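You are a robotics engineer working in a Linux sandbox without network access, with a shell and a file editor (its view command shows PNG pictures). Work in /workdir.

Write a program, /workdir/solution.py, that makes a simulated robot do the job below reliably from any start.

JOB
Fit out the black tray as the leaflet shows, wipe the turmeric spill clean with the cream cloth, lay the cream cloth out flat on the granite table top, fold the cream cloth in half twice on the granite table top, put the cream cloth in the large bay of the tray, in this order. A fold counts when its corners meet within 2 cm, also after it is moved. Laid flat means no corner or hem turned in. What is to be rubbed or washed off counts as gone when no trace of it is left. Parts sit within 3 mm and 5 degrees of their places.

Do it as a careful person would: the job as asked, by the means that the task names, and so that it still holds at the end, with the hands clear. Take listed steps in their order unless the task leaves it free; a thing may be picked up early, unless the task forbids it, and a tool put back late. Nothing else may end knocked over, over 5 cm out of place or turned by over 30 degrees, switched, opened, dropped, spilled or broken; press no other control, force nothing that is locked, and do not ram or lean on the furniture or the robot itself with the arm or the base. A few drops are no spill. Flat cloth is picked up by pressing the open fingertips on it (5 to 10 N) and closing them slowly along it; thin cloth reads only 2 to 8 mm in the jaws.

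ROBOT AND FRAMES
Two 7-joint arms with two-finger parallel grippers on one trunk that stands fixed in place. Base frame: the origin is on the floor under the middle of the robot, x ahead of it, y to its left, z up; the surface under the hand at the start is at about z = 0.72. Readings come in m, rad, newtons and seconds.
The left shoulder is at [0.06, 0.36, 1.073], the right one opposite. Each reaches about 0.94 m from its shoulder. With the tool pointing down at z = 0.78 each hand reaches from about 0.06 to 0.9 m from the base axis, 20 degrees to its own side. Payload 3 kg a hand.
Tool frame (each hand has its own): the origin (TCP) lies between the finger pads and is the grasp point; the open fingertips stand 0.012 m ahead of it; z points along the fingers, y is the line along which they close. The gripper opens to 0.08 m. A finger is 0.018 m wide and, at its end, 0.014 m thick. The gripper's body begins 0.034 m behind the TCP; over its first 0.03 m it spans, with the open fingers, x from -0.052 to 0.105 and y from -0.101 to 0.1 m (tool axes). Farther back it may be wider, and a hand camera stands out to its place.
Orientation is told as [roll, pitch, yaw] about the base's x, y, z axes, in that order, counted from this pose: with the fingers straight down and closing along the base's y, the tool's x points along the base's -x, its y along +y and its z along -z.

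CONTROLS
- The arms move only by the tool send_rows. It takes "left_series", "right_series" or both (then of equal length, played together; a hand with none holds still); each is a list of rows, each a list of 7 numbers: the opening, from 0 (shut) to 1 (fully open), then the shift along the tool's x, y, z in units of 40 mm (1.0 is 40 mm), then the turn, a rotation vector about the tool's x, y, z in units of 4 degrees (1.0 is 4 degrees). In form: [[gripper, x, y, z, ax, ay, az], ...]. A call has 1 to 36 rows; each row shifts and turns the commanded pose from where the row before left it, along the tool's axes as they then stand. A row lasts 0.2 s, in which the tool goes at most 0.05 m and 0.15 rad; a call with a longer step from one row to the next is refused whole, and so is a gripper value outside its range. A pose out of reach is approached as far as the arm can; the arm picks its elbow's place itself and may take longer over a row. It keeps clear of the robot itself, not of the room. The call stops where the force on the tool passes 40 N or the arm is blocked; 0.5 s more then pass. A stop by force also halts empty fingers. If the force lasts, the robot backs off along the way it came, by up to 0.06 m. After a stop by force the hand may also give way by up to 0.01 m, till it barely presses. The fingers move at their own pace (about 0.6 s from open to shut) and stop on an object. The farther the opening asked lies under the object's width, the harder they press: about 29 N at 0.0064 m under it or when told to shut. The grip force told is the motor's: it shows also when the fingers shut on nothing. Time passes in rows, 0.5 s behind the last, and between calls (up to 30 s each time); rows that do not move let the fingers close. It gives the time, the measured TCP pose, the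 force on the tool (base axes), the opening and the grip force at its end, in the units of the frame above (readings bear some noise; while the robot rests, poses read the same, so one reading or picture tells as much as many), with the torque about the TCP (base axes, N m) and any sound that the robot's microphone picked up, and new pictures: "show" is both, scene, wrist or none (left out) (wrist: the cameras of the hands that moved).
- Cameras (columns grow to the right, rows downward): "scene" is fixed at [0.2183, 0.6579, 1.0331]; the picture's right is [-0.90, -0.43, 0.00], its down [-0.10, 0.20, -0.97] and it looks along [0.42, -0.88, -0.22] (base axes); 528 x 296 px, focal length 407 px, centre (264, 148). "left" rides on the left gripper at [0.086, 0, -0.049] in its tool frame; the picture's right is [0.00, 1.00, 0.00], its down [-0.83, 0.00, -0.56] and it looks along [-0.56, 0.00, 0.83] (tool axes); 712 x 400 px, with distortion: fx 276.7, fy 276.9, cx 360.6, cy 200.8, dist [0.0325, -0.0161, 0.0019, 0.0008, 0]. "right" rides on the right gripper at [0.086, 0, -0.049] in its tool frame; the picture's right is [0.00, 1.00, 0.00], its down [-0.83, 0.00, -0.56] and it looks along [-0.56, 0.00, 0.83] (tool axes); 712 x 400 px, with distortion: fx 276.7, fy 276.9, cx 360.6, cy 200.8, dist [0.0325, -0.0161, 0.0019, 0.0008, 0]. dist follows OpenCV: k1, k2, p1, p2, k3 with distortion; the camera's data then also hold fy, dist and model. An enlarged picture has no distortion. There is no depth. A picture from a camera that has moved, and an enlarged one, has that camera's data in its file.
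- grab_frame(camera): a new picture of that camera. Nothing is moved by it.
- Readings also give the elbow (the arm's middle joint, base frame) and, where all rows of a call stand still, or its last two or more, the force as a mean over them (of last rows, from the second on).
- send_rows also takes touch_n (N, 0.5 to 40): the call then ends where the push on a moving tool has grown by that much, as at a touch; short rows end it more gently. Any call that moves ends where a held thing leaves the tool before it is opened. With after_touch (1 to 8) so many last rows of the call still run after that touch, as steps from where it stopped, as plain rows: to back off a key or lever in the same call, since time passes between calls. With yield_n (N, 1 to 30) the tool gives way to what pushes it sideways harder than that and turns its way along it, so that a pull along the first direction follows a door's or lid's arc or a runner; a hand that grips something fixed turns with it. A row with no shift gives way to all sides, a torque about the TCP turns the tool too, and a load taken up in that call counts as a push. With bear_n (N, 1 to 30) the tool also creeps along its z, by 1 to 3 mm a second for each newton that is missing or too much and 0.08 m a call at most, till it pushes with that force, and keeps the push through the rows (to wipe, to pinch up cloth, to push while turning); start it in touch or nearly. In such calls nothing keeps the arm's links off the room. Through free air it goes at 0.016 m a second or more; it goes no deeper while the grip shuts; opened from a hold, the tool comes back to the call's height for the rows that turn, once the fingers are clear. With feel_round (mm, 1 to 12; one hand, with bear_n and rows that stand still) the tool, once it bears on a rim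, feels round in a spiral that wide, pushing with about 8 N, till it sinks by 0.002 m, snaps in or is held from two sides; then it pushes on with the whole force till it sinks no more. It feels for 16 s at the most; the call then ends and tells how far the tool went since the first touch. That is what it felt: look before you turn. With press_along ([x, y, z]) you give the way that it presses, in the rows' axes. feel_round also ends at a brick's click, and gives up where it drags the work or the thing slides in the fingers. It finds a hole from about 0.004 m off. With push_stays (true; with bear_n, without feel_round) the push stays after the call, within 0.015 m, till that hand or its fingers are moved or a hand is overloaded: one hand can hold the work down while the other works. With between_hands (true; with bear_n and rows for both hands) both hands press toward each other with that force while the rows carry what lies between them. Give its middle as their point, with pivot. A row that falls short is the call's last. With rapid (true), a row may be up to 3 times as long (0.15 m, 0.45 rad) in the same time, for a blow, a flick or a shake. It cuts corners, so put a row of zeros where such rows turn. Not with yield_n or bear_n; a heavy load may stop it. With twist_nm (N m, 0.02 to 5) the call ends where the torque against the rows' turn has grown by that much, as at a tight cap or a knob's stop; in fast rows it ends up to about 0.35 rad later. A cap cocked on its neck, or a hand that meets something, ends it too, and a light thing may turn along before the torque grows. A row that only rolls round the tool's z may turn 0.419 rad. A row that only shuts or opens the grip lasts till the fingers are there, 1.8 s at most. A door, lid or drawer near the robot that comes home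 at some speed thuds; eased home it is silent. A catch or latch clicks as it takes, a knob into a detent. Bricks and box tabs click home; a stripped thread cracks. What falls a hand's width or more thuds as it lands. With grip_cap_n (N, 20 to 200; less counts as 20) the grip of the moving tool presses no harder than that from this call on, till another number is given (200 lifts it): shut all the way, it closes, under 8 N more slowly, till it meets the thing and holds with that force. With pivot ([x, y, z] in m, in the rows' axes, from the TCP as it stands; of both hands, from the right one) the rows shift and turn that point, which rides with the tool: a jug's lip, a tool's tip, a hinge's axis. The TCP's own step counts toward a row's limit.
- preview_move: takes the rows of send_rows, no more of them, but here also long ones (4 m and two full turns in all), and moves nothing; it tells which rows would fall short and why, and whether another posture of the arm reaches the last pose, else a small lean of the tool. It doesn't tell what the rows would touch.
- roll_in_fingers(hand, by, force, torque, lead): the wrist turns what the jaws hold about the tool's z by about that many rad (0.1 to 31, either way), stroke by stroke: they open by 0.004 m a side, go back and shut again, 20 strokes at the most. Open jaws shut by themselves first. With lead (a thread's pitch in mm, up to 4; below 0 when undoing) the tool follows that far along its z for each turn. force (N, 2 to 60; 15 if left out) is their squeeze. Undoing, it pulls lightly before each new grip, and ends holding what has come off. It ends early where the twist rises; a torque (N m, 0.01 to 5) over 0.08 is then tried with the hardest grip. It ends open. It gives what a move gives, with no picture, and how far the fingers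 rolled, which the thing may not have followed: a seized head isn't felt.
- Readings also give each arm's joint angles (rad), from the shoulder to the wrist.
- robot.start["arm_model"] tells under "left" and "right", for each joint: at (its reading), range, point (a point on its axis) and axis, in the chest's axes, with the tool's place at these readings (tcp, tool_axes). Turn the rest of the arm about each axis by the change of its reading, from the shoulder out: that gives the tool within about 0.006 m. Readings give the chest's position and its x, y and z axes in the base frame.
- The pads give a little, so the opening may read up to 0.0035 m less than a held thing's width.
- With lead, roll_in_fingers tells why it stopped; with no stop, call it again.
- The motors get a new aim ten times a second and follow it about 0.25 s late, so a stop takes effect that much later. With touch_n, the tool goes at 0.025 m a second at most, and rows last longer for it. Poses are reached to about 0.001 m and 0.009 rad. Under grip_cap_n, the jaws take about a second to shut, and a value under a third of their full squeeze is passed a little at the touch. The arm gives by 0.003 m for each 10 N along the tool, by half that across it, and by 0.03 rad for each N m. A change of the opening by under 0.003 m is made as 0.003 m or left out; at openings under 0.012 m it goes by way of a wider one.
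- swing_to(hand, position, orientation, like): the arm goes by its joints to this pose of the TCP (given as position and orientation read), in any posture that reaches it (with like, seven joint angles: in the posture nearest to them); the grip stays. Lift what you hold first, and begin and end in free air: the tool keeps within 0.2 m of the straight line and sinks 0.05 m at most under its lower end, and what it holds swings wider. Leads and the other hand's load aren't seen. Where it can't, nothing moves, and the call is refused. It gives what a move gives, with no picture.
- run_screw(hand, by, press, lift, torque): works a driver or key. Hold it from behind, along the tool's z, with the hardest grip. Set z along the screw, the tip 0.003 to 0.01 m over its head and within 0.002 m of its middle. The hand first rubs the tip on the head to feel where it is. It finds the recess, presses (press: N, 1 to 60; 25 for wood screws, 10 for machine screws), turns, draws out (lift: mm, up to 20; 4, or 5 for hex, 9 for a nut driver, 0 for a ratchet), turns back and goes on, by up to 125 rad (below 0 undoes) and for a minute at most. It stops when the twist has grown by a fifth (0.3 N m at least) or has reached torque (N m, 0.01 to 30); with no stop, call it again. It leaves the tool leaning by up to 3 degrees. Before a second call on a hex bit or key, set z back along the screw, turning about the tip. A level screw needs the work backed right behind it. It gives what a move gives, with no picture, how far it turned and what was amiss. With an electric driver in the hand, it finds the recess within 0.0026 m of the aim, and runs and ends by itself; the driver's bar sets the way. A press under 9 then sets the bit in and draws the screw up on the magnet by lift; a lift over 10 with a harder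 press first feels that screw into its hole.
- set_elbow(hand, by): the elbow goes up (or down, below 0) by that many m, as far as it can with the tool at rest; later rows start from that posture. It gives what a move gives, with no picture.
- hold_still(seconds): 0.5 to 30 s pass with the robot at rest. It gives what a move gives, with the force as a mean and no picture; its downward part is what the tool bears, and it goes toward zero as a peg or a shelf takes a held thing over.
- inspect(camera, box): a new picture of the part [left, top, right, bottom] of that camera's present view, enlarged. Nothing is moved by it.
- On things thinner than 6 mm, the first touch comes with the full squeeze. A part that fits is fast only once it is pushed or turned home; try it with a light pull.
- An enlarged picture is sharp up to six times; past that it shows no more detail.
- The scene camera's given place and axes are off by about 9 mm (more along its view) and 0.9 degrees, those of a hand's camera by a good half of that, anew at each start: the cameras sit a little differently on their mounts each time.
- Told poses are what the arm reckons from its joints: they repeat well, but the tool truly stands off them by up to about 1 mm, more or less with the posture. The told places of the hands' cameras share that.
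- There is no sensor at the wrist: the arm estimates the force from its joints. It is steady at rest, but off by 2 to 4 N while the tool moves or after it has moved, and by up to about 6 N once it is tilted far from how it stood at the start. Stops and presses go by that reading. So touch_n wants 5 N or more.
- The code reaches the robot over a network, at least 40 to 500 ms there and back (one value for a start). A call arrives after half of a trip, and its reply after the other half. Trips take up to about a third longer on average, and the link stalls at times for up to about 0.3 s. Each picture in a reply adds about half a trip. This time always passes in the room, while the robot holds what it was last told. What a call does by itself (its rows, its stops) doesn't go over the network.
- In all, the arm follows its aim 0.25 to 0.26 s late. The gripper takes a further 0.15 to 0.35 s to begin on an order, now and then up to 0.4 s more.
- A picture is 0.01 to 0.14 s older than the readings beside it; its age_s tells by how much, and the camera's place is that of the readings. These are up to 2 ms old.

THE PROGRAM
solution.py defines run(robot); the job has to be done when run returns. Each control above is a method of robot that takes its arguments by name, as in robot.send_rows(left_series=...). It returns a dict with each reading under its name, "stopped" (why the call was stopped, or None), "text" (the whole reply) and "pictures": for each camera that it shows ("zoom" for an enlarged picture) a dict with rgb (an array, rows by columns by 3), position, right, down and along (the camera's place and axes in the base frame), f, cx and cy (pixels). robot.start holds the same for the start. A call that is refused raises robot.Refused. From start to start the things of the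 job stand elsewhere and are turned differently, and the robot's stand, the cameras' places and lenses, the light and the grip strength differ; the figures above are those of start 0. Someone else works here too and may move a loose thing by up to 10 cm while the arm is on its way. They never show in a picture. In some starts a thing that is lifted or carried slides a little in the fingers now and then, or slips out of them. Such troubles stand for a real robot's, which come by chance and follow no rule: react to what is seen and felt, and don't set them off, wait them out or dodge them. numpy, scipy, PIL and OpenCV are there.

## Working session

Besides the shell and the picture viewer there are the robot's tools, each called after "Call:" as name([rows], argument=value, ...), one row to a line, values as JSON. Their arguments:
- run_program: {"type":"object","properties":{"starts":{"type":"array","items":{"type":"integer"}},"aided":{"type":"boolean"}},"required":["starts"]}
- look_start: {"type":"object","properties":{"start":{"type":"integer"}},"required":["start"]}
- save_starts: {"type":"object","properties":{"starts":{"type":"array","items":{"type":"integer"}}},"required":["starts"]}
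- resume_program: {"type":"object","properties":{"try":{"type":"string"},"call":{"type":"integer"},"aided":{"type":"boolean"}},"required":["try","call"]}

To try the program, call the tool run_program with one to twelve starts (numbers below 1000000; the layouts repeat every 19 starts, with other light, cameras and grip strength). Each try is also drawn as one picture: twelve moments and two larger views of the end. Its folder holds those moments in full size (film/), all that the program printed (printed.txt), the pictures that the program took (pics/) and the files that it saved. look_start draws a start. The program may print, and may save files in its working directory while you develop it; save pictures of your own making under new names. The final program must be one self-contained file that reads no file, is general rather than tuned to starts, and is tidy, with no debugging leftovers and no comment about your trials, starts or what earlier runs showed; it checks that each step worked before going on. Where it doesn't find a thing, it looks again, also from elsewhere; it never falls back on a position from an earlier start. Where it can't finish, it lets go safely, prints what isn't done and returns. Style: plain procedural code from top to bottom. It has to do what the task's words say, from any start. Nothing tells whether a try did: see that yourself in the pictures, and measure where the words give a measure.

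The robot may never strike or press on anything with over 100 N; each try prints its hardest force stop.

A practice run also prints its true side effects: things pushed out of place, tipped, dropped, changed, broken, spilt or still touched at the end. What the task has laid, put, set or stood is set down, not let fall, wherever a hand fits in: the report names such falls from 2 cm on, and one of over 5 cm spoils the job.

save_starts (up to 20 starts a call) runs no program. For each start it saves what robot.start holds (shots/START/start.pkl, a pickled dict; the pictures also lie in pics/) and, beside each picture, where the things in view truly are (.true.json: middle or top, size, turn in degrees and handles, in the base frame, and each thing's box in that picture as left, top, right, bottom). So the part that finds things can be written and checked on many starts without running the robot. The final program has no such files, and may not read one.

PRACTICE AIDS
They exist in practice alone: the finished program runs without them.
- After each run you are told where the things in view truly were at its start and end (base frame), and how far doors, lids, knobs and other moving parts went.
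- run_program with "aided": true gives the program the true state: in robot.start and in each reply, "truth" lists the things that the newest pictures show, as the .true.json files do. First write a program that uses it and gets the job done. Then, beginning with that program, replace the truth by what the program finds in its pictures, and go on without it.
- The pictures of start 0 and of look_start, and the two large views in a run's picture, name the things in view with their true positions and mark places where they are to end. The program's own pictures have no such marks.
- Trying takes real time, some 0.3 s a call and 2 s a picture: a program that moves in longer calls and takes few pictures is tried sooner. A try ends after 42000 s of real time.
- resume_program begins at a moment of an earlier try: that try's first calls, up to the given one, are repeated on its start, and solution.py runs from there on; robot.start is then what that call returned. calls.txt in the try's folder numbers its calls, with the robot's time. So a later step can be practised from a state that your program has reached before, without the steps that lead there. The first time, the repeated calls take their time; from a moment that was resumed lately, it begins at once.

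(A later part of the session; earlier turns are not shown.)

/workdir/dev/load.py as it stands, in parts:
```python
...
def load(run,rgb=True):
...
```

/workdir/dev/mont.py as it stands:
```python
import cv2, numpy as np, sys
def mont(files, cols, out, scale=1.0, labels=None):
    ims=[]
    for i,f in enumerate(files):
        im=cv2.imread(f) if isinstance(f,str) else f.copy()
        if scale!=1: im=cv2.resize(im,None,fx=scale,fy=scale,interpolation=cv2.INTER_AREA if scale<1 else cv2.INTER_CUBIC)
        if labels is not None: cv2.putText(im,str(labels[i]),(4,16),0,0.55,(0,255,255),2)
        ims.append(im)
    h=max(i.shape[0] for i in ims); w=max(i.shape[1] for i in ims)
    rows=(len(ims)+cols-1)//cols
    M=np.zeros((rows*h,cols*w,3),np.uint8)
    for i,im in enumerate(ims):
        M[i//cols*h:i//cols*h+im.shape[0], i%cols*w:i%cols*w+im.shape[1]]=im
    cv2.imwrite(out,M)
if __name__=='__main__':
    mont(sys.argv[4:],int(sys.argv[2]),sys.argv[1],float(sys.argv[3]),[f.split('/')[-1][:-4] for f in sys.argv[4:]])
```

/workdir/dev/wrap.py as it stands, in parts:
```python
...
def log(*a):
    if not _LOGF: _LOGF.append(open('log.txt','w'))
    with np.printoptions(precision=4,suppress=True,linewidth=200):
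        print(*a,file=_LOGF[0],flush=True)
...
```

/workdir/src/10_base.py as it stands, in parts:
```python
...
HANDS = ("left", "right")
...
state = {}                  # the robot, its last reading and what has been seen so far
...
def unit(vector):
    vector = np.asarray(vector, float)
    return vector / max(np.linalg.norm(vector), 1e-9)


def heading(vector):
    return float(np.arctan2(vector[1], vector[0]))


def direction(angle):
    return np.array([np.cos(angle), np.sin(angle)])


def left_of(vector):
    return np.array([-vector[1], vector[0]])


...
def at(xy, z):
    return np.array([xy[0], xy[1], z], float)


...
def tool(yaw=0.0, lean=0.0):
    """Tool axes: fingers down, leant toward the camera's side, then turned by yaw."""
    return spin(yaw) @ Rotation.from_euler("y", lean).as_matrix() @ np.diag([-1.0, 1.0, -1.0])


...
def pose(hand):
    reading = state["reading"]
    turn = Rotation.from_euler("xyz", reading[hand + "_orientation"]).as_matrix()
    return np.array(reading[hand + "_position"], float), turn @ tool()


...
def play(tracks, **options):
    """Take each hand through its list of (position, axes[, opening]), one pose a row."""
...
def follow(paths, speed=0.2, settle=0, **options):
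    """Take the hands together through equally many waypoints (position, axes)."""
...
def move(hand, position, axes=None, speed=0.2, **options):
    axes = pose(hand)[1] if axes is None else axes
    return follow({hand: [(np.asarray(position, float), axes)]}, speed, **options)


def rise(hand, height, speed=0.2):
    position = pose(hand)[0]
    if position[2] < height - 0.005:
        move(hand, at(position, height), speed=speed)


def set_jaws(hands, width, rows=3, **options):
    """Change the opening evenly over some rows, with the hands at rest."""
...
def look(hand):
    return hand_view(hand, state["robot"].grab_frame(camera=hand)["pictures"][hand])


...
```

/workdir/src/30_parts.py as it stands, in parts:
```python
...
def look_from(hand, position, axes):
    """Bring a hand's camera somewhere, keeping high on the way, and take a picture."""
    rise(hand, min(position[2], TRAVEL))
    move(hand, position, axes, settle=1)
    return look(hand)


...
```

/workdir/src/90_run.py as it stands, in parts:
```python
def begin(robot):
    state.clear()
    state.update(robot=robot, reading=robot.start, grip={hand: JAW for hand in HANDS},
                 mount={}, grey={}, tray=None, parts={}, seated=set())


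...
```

```bash
cd /workdir && for f in dev/build.sh dev/wrap.py dev/resume.py dev/xl.py dev/x1.py dev/x2.py dev/x3.py dev/pics.py dev/load.py dev/h.py dev/ed.py; do echo "#### $f"; cat $f; done
```

```text
#### dev/build.sh
#!/bin/bash
# build.sh [extra files]: development build
cd /workdir; cat src/*.py "$@" dev/wrap.py > solution.py; python3 -m py_compile solution.py; date
#### dev/wrap.py


# ---- development wrapper ----
import pickle as _pk, time as _tm, traceback as _tb
_LOGF=[]
def log(*a):
    if not _LOGF: _LOGF.append(open('log.txt','w'))
    with np.printoptions(precision=4,suppress=True,linewidth=200):
        print(*a,file=_LOGF[0],flush=True)
class _Spy:
    def __init__(s,robot):
        s._r=robot; s.start=robot.start; s.Refused=robot.Refused; s._f=open('calls.pkl','wb'); s.n=0; s.T={}; s.t0=_tm.time()
        s._keep('start',{},robot.start)
    def _keep(s,name,kw,r):
        d={k:v for k,v in r.items() if k!='pictures'}
        d['pictures']={c:{k:v for k,v in p.items() if k!='rgb'} for c,p in (r.get('pictures') or {}).items()}
        _pk.dump((name,kw,d),s._f); s._f.flush()
        for x in r.get('truth') or []: s.T[x['name']]=x
        if 'time' in r and name!='start':
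            hs=[h for h in ('left','right') if h+'_series' in kw or kw.get('hand')==h]
            log('  #%d'%s.n,r['time'],name[:5],{k:v for k,v in kw.items() if 'series' not in k and k not in('position','orientation','like')} or '',*['%s %s %s F%s w%s'%(h[0].upper(),r[h+'_position'],r[h+'_orientation'],r[h+'_contact_force'],r[h+'_grip_width']) for h in hs],r['stopped'] or '',*[l for l in r['text'].split('\n') if not l.startswith(('time','left_','right_','chest','stopped')) and 'joints allow' not in l])
        elif name!='start': log('  #%d'%s.n,name,kw.get('camera',''))
    def __getattr__(s,name):
        f=getattr(s._r,name)
        def g(**kw):
            r=f(**kw); s.n+=1; s._keep(name,kw,r); return r
        return g
_run=run
def run(robot):
    spy=_Spy(robot)
    try: _run(spy)
    except Exception:
        log(_tb.format_exc()); raise
    finally: log('wall',_tm.time()-spy.t0)

def dump_state():
    _pk.dump({k:v for k,v in state.items() if k not in ('robot','reading')},open('state_%d.pkl'%state['robot'].n,'wb'))
#### dev/resume.py
# resume.py STATE.pkl EXP.py : development build that starts from a dumped state
import sys,pickle,base64,subprocess
b=base64.b64encode(open(sys.argv[1],'rb').read()).decode()
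open('/tmp/res.py','w').write('''

def restore(robot):
    import base64,pickle
    begin(robot); state.update(pickle.loads(base64.b64decode("%s")))
    if 'time' not in robot.start: state['reading']=robot.hold_still(seconds=0.5)
    for h in HANDS: state['grip'][h]=0.0 if state['reading'][h+'_finger_force']>5 else opening(h)
def cloth_truth(tag=''):
    r=state['robot'].grab_frame(camera='scene'); t=state['robot'].T['cream cloth']
    log('TRUTH',tag,t['centre'],t['own_corners'],t['lies_open'],t['top_z'],{k:v for k,v in t.items() if k not in ('centre','own_corners','lies_open','top_z','name','corners')},[x for x in r['truth'] if 'spill' in x['name']])
    return np.array(t['own_corners'])
'''%b+open(sys.argv[2]).read())
subprocess.run(['dev/build.sh','/tmp/res.py'])
#### dev/xl.py
def pinch(G,w=0.035):
    for h in G: state['grip'][h]=w; rise(h,0.8)
    follow({h:[(at(p,0.80),A)] for h,(p,A) in G.items()})
    follow({h:[(at(p,0.739),A)] for h,(p,A) in G.items()},speed=0.08)
    play({h:[pose(h)]*5 for h in G},bear_n=7)
    play({h:[(*pose(h),0.0)]*2 for h in G},bear_n=7,grip_cap_n=60)
def unflap(h,c,target,inward):
    d=unit(target-c); p=c+0.04*inward
    yaw=easy_yaw(h,p,heading(d)+np.pi/2); A=tool(yaw)
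    pinch({h:(p,A)}); look(h)
    q=target-0.04*d+0.035*d; L=np.linalg.norm(q-p)
    P=[(at(p+(q-p)*(1-np.cos(t))/2,0.74+0.3*L*np.sin(t)),A) for t in np.linspace(0,np.pi,9)[1:]]
    follow({h:P[:4]},speed=0.15); cloth_truth('mid')
    follow({h:P[4:]},speed=0.15); cloth_truth('down')
    set_jaws([h],0.04,rows=1); rise(h,0.8,0.1); cloth_truth('free')
#### dev/x1.py
def run(robot):
    restore(robot)
    cloth_truth()
    look_from('right',(0.56,-0.15,0.92),tool(0,0.1)); park('right')
    state['grip']['left']=0.05
    move('left',(0.58,0.17,0.80),tool(-np.pi/2))
    move('left',(0.58,0.17,0.742),speed=0.06)
    play({'left':[pose('left')]*6},bear_n=8)
    cloth_truth('pressed')
    z=pose('left')[0][2]
    move('left',(0.58,-0.19,z),speed=0.1,bear_n=8)
    cloth_truth('over')
    move('left',(0.58,0.19,pose('left')[0][2]),speed=0.1,bear_n=8)
    cloth_truth('back')
    rise('left',0.85)
    look_from('left',(0.56,0.2,1.0),tool(0,0.3))
    look_from('right',(0.56,-0.15,0.92),tool(0,0.1))
    cloth_truth('end')
#### dev/x2.py
def rub(y,n,F):
    z=pose('left')[0][2]; A=tool(-np.pi/2)
    move('left',(0.53,y,z),speed=0.15,bear_n=6)
    for i in range(n//2):
        z=pose('left')[0][2]
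        follow({'left':[(np.array([0.635,y,z]),A),(np.array([0.53,y,z]),A)]},speed=0.12,bear_n=F)
    cloth_truth('over')
    move('left',(0.58,0.17,pose('left')[0][2]),speed=0.15,bear_n=6)
    look_from('right',(0.56,-0.18,0.88),tool(0,0.1)); park('right')
def run(robot):
    restore(robot)
    look_from('right',(0.56,-0.18,0.88),tool(0,0.1)); park('right')
    state['grip']['left']=0.004
    move('left',(0.58,0.17,0.80),tool(-np.pi/2))
    move('left',(0.58,0.17,0.742),speed=0.06)
    play({'left':[pose('left')]*6},bear_n=8)
    rub(-0.155,4,15)
    rise('left',0.76); set_jaws(['left'],0.05,rows=1); move('left',(0.58,0.17,0.742),speed=0.06)
    play({'left':[pose('left')]*6},bear_n=8)
    set_jaws(['left'],0.0,rows=10,bear_n=8)
    look('left')
    rub(-0.115,4,15)
    set_jaws(['left'],0.05,rows=8,bear_n=4)
    rise('left',0.85)
    look_from('left',(0.56,0.2,1.0),tool(0,0.3))
    cloth_truth('end')
#### dev/x3.py
def pinch(G,w=0.035):
    for h in G: state['grip'][h]=w; rise(h,0.8)
    follow({h:[(at(p,0.80),A)] for h,(p,A) in G.items()})
    follow({h:[(at(p,0.739),A)] for h,(p,A) in G.items()},speed=0.08)
    play({h:[pose(h)]*5 for h in G},bear_n=7)
    play({h:[(*pose(h),0.0)]*2 for h in G},bear_n=7,grip_cap_n=60)
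def unflap(h,c,target,inward):
    d=unit(target-c); p=c+0.04*inward
    yaw=easy_yaw(h,p,heading(d)+np.pi/2); A=tool(yaw)
    pinch({h:(p,A)}); look(h)
    q=target-0.04*d+0.035*d; L=np.linalg.norm(q-p)
    P=[(at(p+(q-p)*(1-np.cos(t))/2,0.74+0.3*L*np.sin(t)),A) for t in np.linspace(0,np.pi,9)[1:]]
    follow({h:P[:4]},speed=0.15); cloth_truth('mid')
    follow({h:P[4:]},speed=0.15); cloth_truth('down')
    set_jaws([h],0.04,rows=1); rise(h,0.8,0.1); cloth_truth('free')
def run(robot):
    restore(robot)
    c=cloth_truth()[:,:2]
    m=(c[1]+c[3])/2; n=left_of(c[3]-m)
    unflap('left',c[0],m+n,unit([-1,0.9]))
    look_from('left',(0.56,0.2,1.0),tool(0,0.3))
    c=cloth_truth()[:,:2]
    m=(c[1]+c[3])/2; n=left_of(c[3]-m)
    unflap('left',c[2],m-n,unit([1,-1]))
    look_from('left',(0.54,0.2,1.04),tool(0,0.25))
    robot.inspect(camera='left',box=[180,30,540,370])
    cloth_truth('end')
#### dev/pics.py
# pics.py RUN [cols scale] [filter] [first last]: montage of a run's pictures
import sys,glob,cv2,os; sys.path.insert(0,'dev')
from mont import mont
run=glob.glob('runs/'+sys.argv[1]+'*')[0] if not os.path.isdir('runs/'+sys.argv[1]) else 'runs/'+sys.argv[1]
a=sys.argv[2:]
cols=int(a[0]) if a else 3; W=int(a[1]) if a else 500; flt=a[2] if len(a)>2 else 'lrsz'; lo,hi=(int(a[3]),int(a[4])) if len(a)>3 else (1,9999)
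fs=sorted(glob.glob(run+'/pics/*.png'),key=lambda f:int(os.path.basename(f).split('_')[0]))
fs=[f for f in fs if f.split('_')[-1][0] in flt and lo<=int(os.path.basename(f).split('_')[0])<=hi]
ims=[]
for f in fs:
    im=cv2.imread(f)
    if 'scene' not in f: im=im[::-1,::-1]
    ims.append(cv2.resize(im,(W,W*9//16),interpolation=cv2.INTER_AREA))
mont(ims,cols,'view/a.png',1,[os.path.basename(f)[:5] for f in fs]); print(len(fs))
#### dev/load.py
import pickle,glob,cv2,os,re,numpy as np
def load(run,rgb=True):
    d=run if os.path.isdir(run) else 'runs/'+run
    C=[]
    with open(d+'/calls.pkl','rb') as f:
        while True:
            try: C.append(pickle.load(f))
            except EOFError: break
    for cam in ('left','right','scene','zoom'):
        fs=sorted(glob.glob(f'{d}/pics/*_{cam}.png'),key=lambda f:int(os.path.basename(f).split('_')[0]))
        ps=[c[2]['pictures'][cam] for c in C if cam in c[2]['pictures']]
        if len(fs)!=len(ps): fs=fs[len(fs)-len(ps):] if len(fs)>len(ps) else [None]*(len(ps)-len(fs))+fs
        for f,p in zip(fs,ps):
            p['file']=f
            if rgb and f: p['rgb']=cv2.imread(f)[...,::-1].copy()
    return C
def truths(C):
    T={}
    for c in C:
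        for x in c[2].get('truth') or []: T[x['name']]=x
    return T
#### dev/h.py
import sys,glob,pickle; sys.path.insert(0,'dev')
from mont import mont
from load import *
for f in sorted(glob.glob('src/*.py')): exec(compile(open(f).read(),f,'exec'))
np.set_printoptions(precision=4,suppress=True,linewidth=200)
log=print
CAL=pickle.load(open('dev/cal004.pkl','rb'))
def getview(C,cal,k,h='right'):
    v=make_view(C[k][2]['pictures'][h],*cal[h])
    j=k
    while 'time' not in C[j][2]: j-=1
    state['reading']=C[j][2]
    v['clear']=~finger_shade(v,h)
    return v
def show(rgb,g=80): return np.ascontiguousarray(np.clip(rgb*g,0,255).astype(np.uint8)[::-1,::-1,::-1])
#### dev/ed.py
import re
def sub(f,a,b):
    s=open(f).read(); assert s.count(a)==1,(s.count(a),a); open(f,'w').write(s.replace(a,b))
def func(f,new):
    """replace top-level functions by name"""
    s=open(f).read()
    for blk in re.split(r'\n\n\n(?=def )',new.strip('\n')):
        name=re.match(r'def (\w+)',blk).group(1)
        m=re.search(r'^def %s\(.*?(?=\n\n\n\S|\n*\Z)'%name,s,re.S|re.M)
        s=s[:m.start()]+blk+s[m.end():] if m else s.rstrip('\n')+'\n\n\n'+blk+'\n'
    open(f,'w').write(s)
def drop(f,name):
    s=open(f).read(); m=re.search(r'\n\n\ndef %s\(.*?(?=\n\n\n\S|\n*\Z)'%name,s,re.S); open(f,'w').write(s[:m.start()]+s[m.end():])
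```

```bash
cd /workdir && cat runs/009_start0/log.txt | cut -c1-330; ls runs/009_start0/pics; python3 dev/pics.py 009_start0 3 600 lz
```

```text
  #1 grab_frame scene
TRUTH  [0.582, 0.195, 0.725] [[0.594, 0.227, 0.725], [0.382, 0.143, 0.724], [0.515, 0.233, 0.722], [0.785, 0.244, 0.721]] 0.57 0.749 {} [{'name': 'turmeric spill', 'centre': [0.59, -0.15, 0.72], 'size': [0.18, 0.15, 0.001], 'yaw': -90.0, 'tilt': 0, 'foot_top_z': [0.72, 0.721]}]
  #2 130.6 send_  L [0.5644, 0.254, 0.7992] [0.003, -0.002, 0.347] F[-0.5, 0.1, -0.2] w0.0352 
  #3 131.9 send_  L [0.5645, 0.2541, 0.7402] [-0.005, 0.0, 0.349] F[0.0, -0.5, -0.2] w0.0352 
  #4 133.5 send_ {'bear_n': 7} L [0.5648, 0.2535, 0.7353] [-0.009, -0.002, 0.349] F[-0.4, 0.4, 6.7] w0.035 
  #5 139.2 send_ {'bear_n': 7, 'grip_cap_n': 60} L [0.5652, 0.253, 0.7354] [-0.005, -0.002, 0.347] F[0.4, -1.2, 6.9] w0.0 
  #6 grab_frame left
  #7 140.7 send_  L [0.5477, 0.3219, 0.7792] [-0.005, 0.0, 0.347] F[1.9, -1.5, -0.7] w0.0 
  #8 grab_frame scene
TRUTH mid [0.581, 0.206, 0.725] [[0.597, 0.243, 0.724], [0.384, 0.149, 0.724], [0.513, 0.245, 0.722], [0.783, 0.253, 0.721]] 0.57 0.748 {} [{'name': 'turmeric spill', 'centre': [0.59, -0.15, 0.72], 'size': [0.18, 0.15, 0.001], 'yaw': -90.0, 'tilt': 0, 'foot_top_z': [0.72, 0.721]}]
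  #9 142.1 send_  L [0.5348, 0.3909, 0.7403] [0.005, 0.002, 0.349] F[-1.4, -0.5, -1.5] w0.0 
  #10 grab_frame scene
TRUTH down [0.581, 0.206, 0.725] [[0.597, 0.243, 0.724], [0.384, 0.149, 0.724], [0.513, 0.245, 0.722], [0.783, 0.253, 0.721]] 0.57 0.748 {} [{'name': 'turmeric spill', 'centre': [0.59, -0.15, 0.72], 'size': [0.18, 0.15, 0.001], 'yaw': -90.0, 'tilt': 0, 'foot_top_z': [0.72, 0.721]}]
  #11 143.8 send_  L [0.5346, 0.391, 0.7404] [0.005, 0.002, 0.356] F[-1.1, -1.0, -1.6] w0.04 
  #12 144.9 send_  L [0.5346, 0.3908, 0.8] [0.005, 0.002, 0.356] F[-0.6, -1.2, -2.2] w0.04 
  #13 grab_frame scene
TRUTH free [0.581, 0.206, 0.725] [[0.597, 0.243, 0.724], [0.384, 0.149, 0.724], [0.513, 0.245, 0.722], [0.783, 0.253, 0.721]] 0.57 0.748 {} [{'name': 'turmeric spill', 'centre': [0.59, -0.15, 0.72], 'size': [0.18, 0.15, 0.001], 'yaw': -90.0, 'tilt': 0, 'foot_top_z': [0.72, 0.721]}]
  #14 146.0 send_  L [0.5346, 0.3909, 0.8797] [0.005, 0.002, 0.358] F[-0.8, 0.7, 0.0] w0.04 
  #15 147.9 send_  L [0.5596, 0.1993, 1.0001] [0.004, 0.3, -0.007] F[-0.4, -1.3, 0.3] w0.04 
  #16 grab_frame left
  #17 grab_frame scene
TRUTH  [0.581, 0.206, 0.725] [[0.597, 0.243, 0.724], [0.384, 0.149, 0.724], [0.513, 0.245, 0.722], [0.783, 0.253, 0.721]] 0.57 0.748 {} [{'name': 'turmeric spill', 'centre': [0.59, -0.15, 0.72], 'size': [0.18, 0.15, 0.001], 'yaw': -90.0, 'tilt': 0, 'foot_top_z': [0.72, 0.721]}]
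  #18 149.8 send_  L [0.5414, 0.216, 0.8007] [0.0, 0.005, 0.469] F[0.5, -0.5, 0.2] w0.035 
  #19 151.2 send_  L [0.5413, 0.2175, 0.7382] [0.002, -0.002, 0.467] F[-1.3, 1.5, 0.8] w0.035 
  #20 152.8 send_ {'bear_n': 7} L [0.5418, 0.2167, 0.7352] [0.005, -0.004, 0.466] F[-1.8, 1.3, 6.9] w0.0352 
  #21 154.7 send_ {'bear_n': 7, 'grip_cap_n': 60} L [0.5419, 0.2169, 0.7354] [0.0, -0.005, 0.462] F[-1.6, 1.8, 6.9] w0.0 
  #22 grab_frame left
  #23 157.0 send_  L [0.5874, 0.1117, 0.8061] [0.0, 0.005, 0.473] F[0.8, 0.4, -1.3] w0.0 
  #24 grab_frame scene
TRUTH mid [0.586, 0.196, 0.725] [[0.606, 0.227, 0.724], [0.389, 0.14, 0.724], [0.52, 0.229, 0.722], [0.786, 0.254, 0.721]] 0.56 0.746 {} [{'name': 'turmeric spill', 'centre': [0.59, -0.15, 0.72], 'size': [0.18, 0.15, 0.001], 'yaw': -90.0, 'tilt': 0, 'foot_top_z': [0.72, 0.721]}]
  #25 159.0 send_  L [0.6326, 0.0058, 0.7401] [-0.002, -0.003, 0.464] F[-0.9, -1.5, -0.3] w0.0 
  #26 grab_frame scene
TRUTH down [0.586, 0.196, 0.725] [[0.606, 0.227, 0.724], [0.389, 0.14, 0.724], [0.52, 0.229, 0.722], [0.786, 0.254, 0.721]] 0.56 0.746 {} [{'name': 'turmeric spill', 'centre': [0.59, -0.15, 0.72], 'size': [0.18, 0.15, 0.001], 'yaw': -90.0, 'tilt': 0, 'foot_top_z': [0.72, 0.721]}]
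  #27 160.7 send_  L [0.6321, 0.0062, 0.7401] [-0.002, -0.004, 0.463] F[0.2, -0.6, -1.7] w0.04 
  #28 161.8 send_  L [0.6326, 0.0069, 0.8] [-0.002, -0.005, 0.464] F[1.3, -0.4, -0.8] w0.04 
  #29 grab_frame scene
TRUTH free [0.586, 0.196, 0.725] [[0.606, 0.227, 0.724], [0.389, 0.14, 0.724], [0.52, 0.229, 0.722], [0.786, 0.254, 0.721]] 0.56 0.746 {} [{'name': 'turmeric spill', 'centre': [0.59, -0.15, 0.72], 'size': [0.18, 0.15, 0.001], 'yaw': -90.0, 'tilt': 0, 'foot_top_z': [0.72, 0.721]}]
  #30 162.9 send_  L [0.633, 0.0068, 0.88] [-0.002, -0.004, 0.463] F[-1.0, -0.6, -0.2] w0.04 
  #31 165.0 send_  L [0.5404, 0.2, 1.0399] [0.003, 0.249, 0.0] F[-0.2, -0.6, -0.4] w0.04 
  #32 grab_frame left
  #33 inspect left
  #34 grab_frame scene
TRUTH end [0.586, 0.196, 0.725] [[0.606, 0.227, 0.724], [0.389, 0.14, 0.724], [0.52, 0.229, 0.722], [0.786, 0.254, 0.721]] 0.56 0.746 {} [{'name': 'turmeric spill', 'centre': [0.59, -0.15, 0.72], 'size': [0.18, 0.15, 0.001], 'yaw': -90.0, 'tilt': 0, 'foot_top_z': [0.72, 0.721]}]
wall 197.51913619041443
098_scene.json
098_scene.png
104_left.json
104_left.png
106_scene.json
106_scene.png
108_scene.json
108_scene.png
111_scene.json
111_scene.png
114_left.json
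114_left.png
115_scene.json
115_scene.png
120_left.json
120_left.png
123_scene.json
123_scene.png
125_scene.json
125_scene.png
128_scene.json
128_scene.png
131_left.json
131_left.png
132_zoom.json
132_zoom.png
133_scene.json
133_scene.png
5
```

View /workdir/view/a.png

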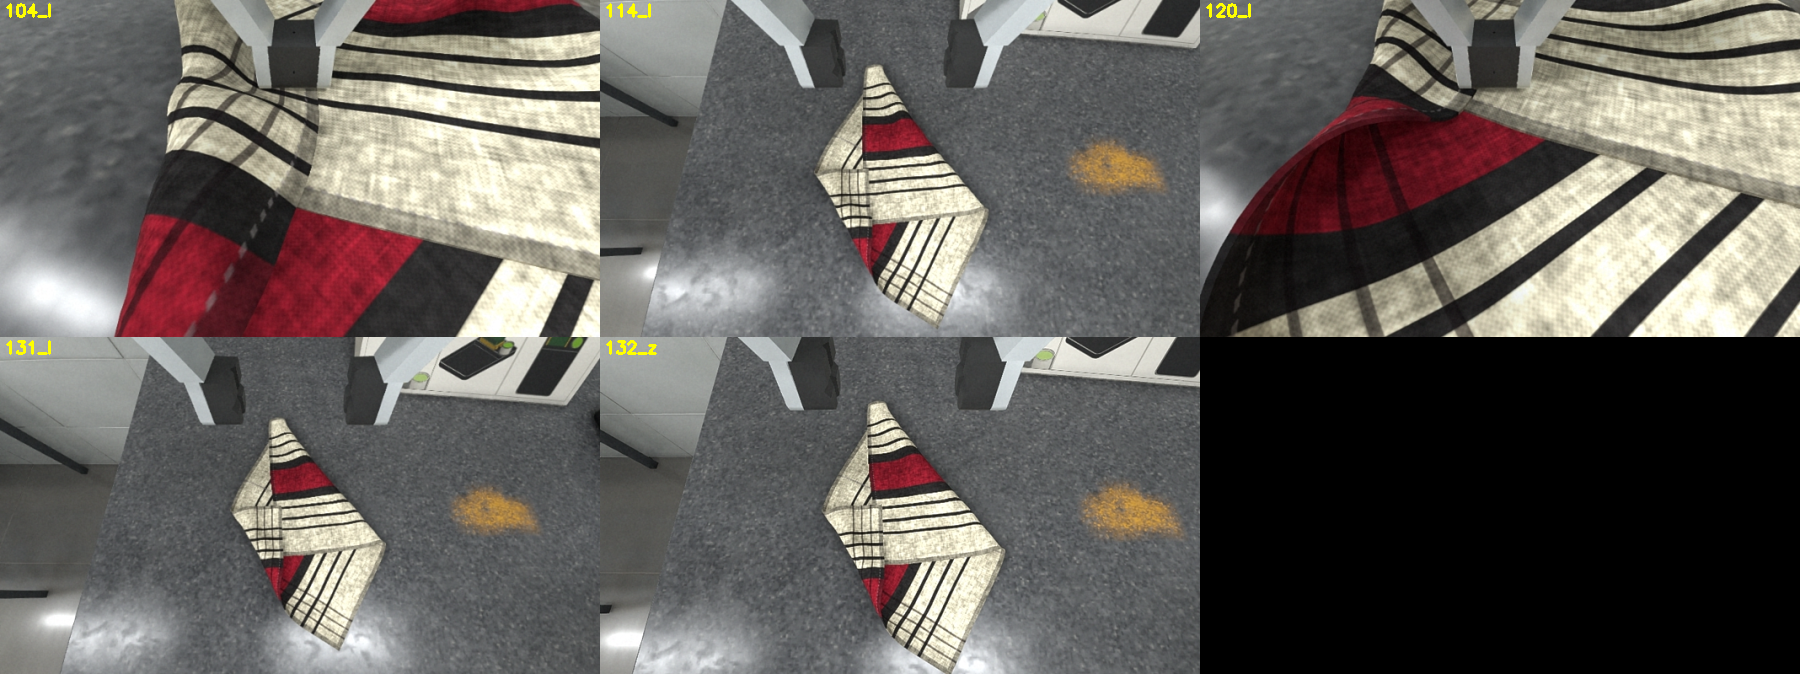

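Call:
save_starts(starts=[38,57,76,95,114,133,152,171,190,209,228,247])

```text
shots/38: start.pkl, pics/000_scene.true.json, pics/000_right.true.json, pics/000_left.true.json
shots/57: start.pkl, pics/000_scene.true.json, pics/000_right.true.json, pics/000_left.true.json
shots/76: start.pkl, pics/000_scene.true.json, pics/000_right.true.json, pics/000_left.true.json
shots/95: start.pkl, pics/000_scene.true.json, pics/000_right.true.json, pics/000_left.true.json
shots/114: start.pkl, pics/000_scene.true.json, pics/000_right.true.json, pics/000_left.true.json
shots/133: start.pkl, pics/000_scene.true.json, pics/000_right.true.json, pics/000_left.true.json
shots/152: start.pkl, pics/000_scene.true.json, pics/000_right.true.json, pics/000_left.true.json
shots/171: start.pkl, pics/000_scene.true.json, pics/000_right.true.json, pics/000_left.true.json
shots/190: start.pkl, pics/000_scene.true.json, pics/000_right.true.json, pics/000_left.true.json
shots/209: start.pkl, pics/000_scene.true.json, pics/000_right.true.json, pics/000_left.true.json
shots/228: start.pkl, pics/000_scene.true.json, pics/000_right.true.json, pics/000_left.true.json
shots/247: start.pkl, pics/000_scene.true.json, pics/000_right.true.json, pics/000_left.true.json
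```

```bash
cd /workdir && nproc && free -g && python3 -c "
import pickle,json,glob
for s in [0]+[19*k for k in range(2,14)]:
    d=pickle.load(open(f'shots/{s}/start.pkl','rb'))
    f=glob.glob(f'shots/{s}/**/*scene*.true.json',recursive=True)
    t=json.load(open(f[0]))
    t=t if isinstance(t,list) else t.get('things',t)
    c=[x for x in t if 'cloth' in x['name']][0]
    print(s,d['left_position'],d['right_position'],c['own_corners'])
print(c)
"
```

```text
2
               total        used        free      shared  buff/cache   available
Mem:               3           0           3           0           0           3
Swap:              0           0           0
0 [0.6452, 0.1427, 1.0405] [0.4561, -0.2696, 1.021] [[0.594, 0.227, 0.725], [0.382, 0.143, 0.724], [0.515, 0.233, 0.722], [0.785, 0.244, 0.721]]
38 [0.4806, 0.0625, 0.9811] [0.4417, -0.375, 1.0131] [[0.594, 0.227, 0.725], [0.382, 0.143, 0.724], [0.515, 0.233, 0.722], [0.785, 0.244, 0.721]]
57 [0.6341, 0.1498, 1.0077] [0.5628, -0.3381, 1.0478] [[0.594, 0.227, 0.725], [0.382, 0.143, 0.724], [0.515, 0.233, 0.722], [0.785, 0.244, 0.721]]
76 [0.5577, 0.1222, 1.0369] [0.4648, -0.3877, 0.9989] [[0.594, 0.227, 0.725], [0.382, 0.143, 0.724], [0.515, 0.233, 0.722], [0.785, 0.244, 0.721]]
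95 [0.6473, 0.1692, 1.0022] [0.5175, -0.3667, 0.9604] [[0.594, 0.227, 0.725], [0.382, 0.143, 0.724], [0.515, 0.233, 0.722], [0.785, 0.244, 0.721]]
114 [0.6345, 0.1175, 0.9585] [0.4934, -0.3796, 1.0009] [[0.594, 0.227, 0.725], [0.382, 0.143, 0.724], [0.515, 0.233, 0.722], [0.785, 0.244, 0.721]]
133 [0.6246, 0.1176, 0.9563] [0.4412, -0.2749, 0.9947] [[0.594, 0.227, 0.725], [0.382, 0.143, 0.724], [0.515, 0.233, 0.722], [0.785, 0.244, 0.721]]
152 [0.5492, 0.1293, 0.9562] [0.48, -0.3905, 1.0473] [[0.594, 0.227, 0.725], [0.382, 0.143, 0.724], [0.515, 0.233, 0.722], [0.785, 0.244, 0.721]]
171 [0.4811, 0.0658, 0.9697] [0.5408, -0.3431, 1.0599] [[0.594, 0.227, 0.725], [0.382, 0.143, 0.724], [0.515, 0.233, 0.722], [0.785, 0.244, 0.721]]
190 [0.4836, 0.0402, 1.0406] [0.4892, -0.3654, 0.9727] [[0.594, 0.227, 0.725], [0.382, 0.143, 0.724], [0.515, 0.233, 0.722], [0.785, 0.244, 0.721]]
209 [0.5376, 0.1119, 0.9892] [0.4716, -0.4176, 1.0023] [[0.594, 0.227, 0.725], [0.382, 0.143, 0.724], [0.515, 0.233, 0.722], [0.785, 0.244, 0.721]]
228 [0.5655, 0.1247, 1.0415] [0.4819, -0.3619, 0.9744] [[0.594, 0.227, 0.725], [0.382, 0.143, 0.724], [0.515, 0.233, 0.722], [0.785, 0.244, 0.721]]
247 [0.4821, 0.0528, 1.0048] [0.5284, -0.3665, 1.0225] [[0.594, 0.227, 0.725], [0.382, 0.143, 0.724], [0.515, 0.233, 0.722], [0.785, 0.244, 0.721]]
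{'name': 'cream cloth', 'centre': [0.582, 0.195, 0.725], 'corners': [[0.781, 0.213, 0.731], [0.618, 0.308, 0.726], [0.382, 0.143, 0.724], [0.516, 0.065, 0.729]], 'top_z': 0.749, 'own_corners': [[0.594, 0.227, 0.725], [0.382, 0.143, 0.724], [0.515, 0.233, 0.722], [0.785, 0.244, 0.721]], 'lies_open': 0.57, 'box': [131, 217, 340, 296]}
```

```bash
cd /workdir && cat > dev/exp.py <<'EOF'
# exp.py EXP.py...: development build for cloth-only experiments; variant = index of the start in 38,57,...
import sys,pickle,subprocess
K=[pickle.load(open(f'shots/{19*k}/start.pkl','rb'))['left_position'] for k in range(2,14)]
open('/tmp/res.py','w').write('''

def variant(robot):
    begin(robot)
    for h in HANDS: state['mount'][h]=np.zeros(6); state['grey'][h]=np.ones(3)*85
    return int(np.linalg.norm(np.array(%r)-robot.start['left_position'],axis=1).argmin())
def cloth_truth(tag='',cam='scene'):
    r=state['robot'].grab_frame(camera=cam); t=state['robot'].T['cream cloth']
    log('TRUTH',tag,t['own_corners'],t['lies_open'],t['top_z'],{k:v for k,v in t.items() if k not in ('centre','own_corners','lies_open','top_z','name','corners')} or '', '' if any('cloth' in x['name'] for x in r['truth']) else 'STALE')
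    return np.array(t['own_corners'])
'''%[list(map(float,k)) for k in K]+''.join(open(f).read() for f in sys.argv[1:]))
subprocess.run(['dev/build.sh','/tmp/res.py'])
EOF
cat > dev/x4.py <<'EOF'
def pinch(G,w=0.05,rows=10,F=8,**kw):
    for h in G: state['grip'][h]=w; rise(h,0.79)
    follow({h:[(at(p,0.79),A)] for h,(p,A) in G.items()})
    follow({h:[(at(p,0.738),A)] for h,(p,A) in G.items()},speed=0.08)
    play({h:[pose(h)]*6 for h in G},bear_n=F)
    set_jaws(list(G),0.0,rows=rows,bear_n=F,**kw)
def run(robot):
    v=variant(robot); h='left'
    c=cloth_truth()[:,:2]
    d=unit(c[3]-c[1]); d=direction(heading(d)-0.25)
    dist,across,w,rows,roll,F=[(0.055,0,0.05,10,0,8),(0.055,0,0.05,1,0,8),(0.045,0,0.035,1,0,8),(0.045,0,0.035,6,0,8),
        (0.06,1,0.05,1,0,8),(0.04,0,0.024,1,0,8),(0.02,0,0.06,1,0.0,8),(0.02,0,0.06,1,0.025,8),
        (0.065,0,0.07,1,0,8),(0.055,0,0.05,1,0,5),(0.055,0,0.05,1,0,14),(0.03,0,0.08,10,0.015,8)][v]
    log('VARIANT',v,dist,across,w,rows,roll,F)
    p=c[1]+dist*d
    yaw=heading(d)-(0 if across else np.pi/2)
    A=Rotation.from_rotvec(-roll*at(left_of(d),0)).as_matrix()@tool(yaw)
    pinch({h:(p,A)},w,rows,F); look(h)
    move(h,at(p+0.03*d,0.82),speed=0.12); c=cloth_truth('lift')
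    if c[1][2]<0.75: return
    follow({h:[(np.array([0.6,0.33,1.1]),A),(np.array([0.72,0.36,1.17]),A)]},settle=3); cloth_truth('hang')
    follow({h:[(np.array([0.66,0.36,1.08]),A),(np.array([0.38,0.36,0.79]),A),(np.array([0.33,0.36,0.742]),A)]},speed=0.2); cloth_truth('down')
    set_jaws([h],0.04,rows=1); rise(h,0.8,0.1); cloth_truth('free')
    look_from('left',(0.5,0.34,1.04),tool(0,0.3))
EOF
python3 dev/exp.py dev/x4.py
```

```text
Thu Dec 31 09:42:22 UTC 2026
```

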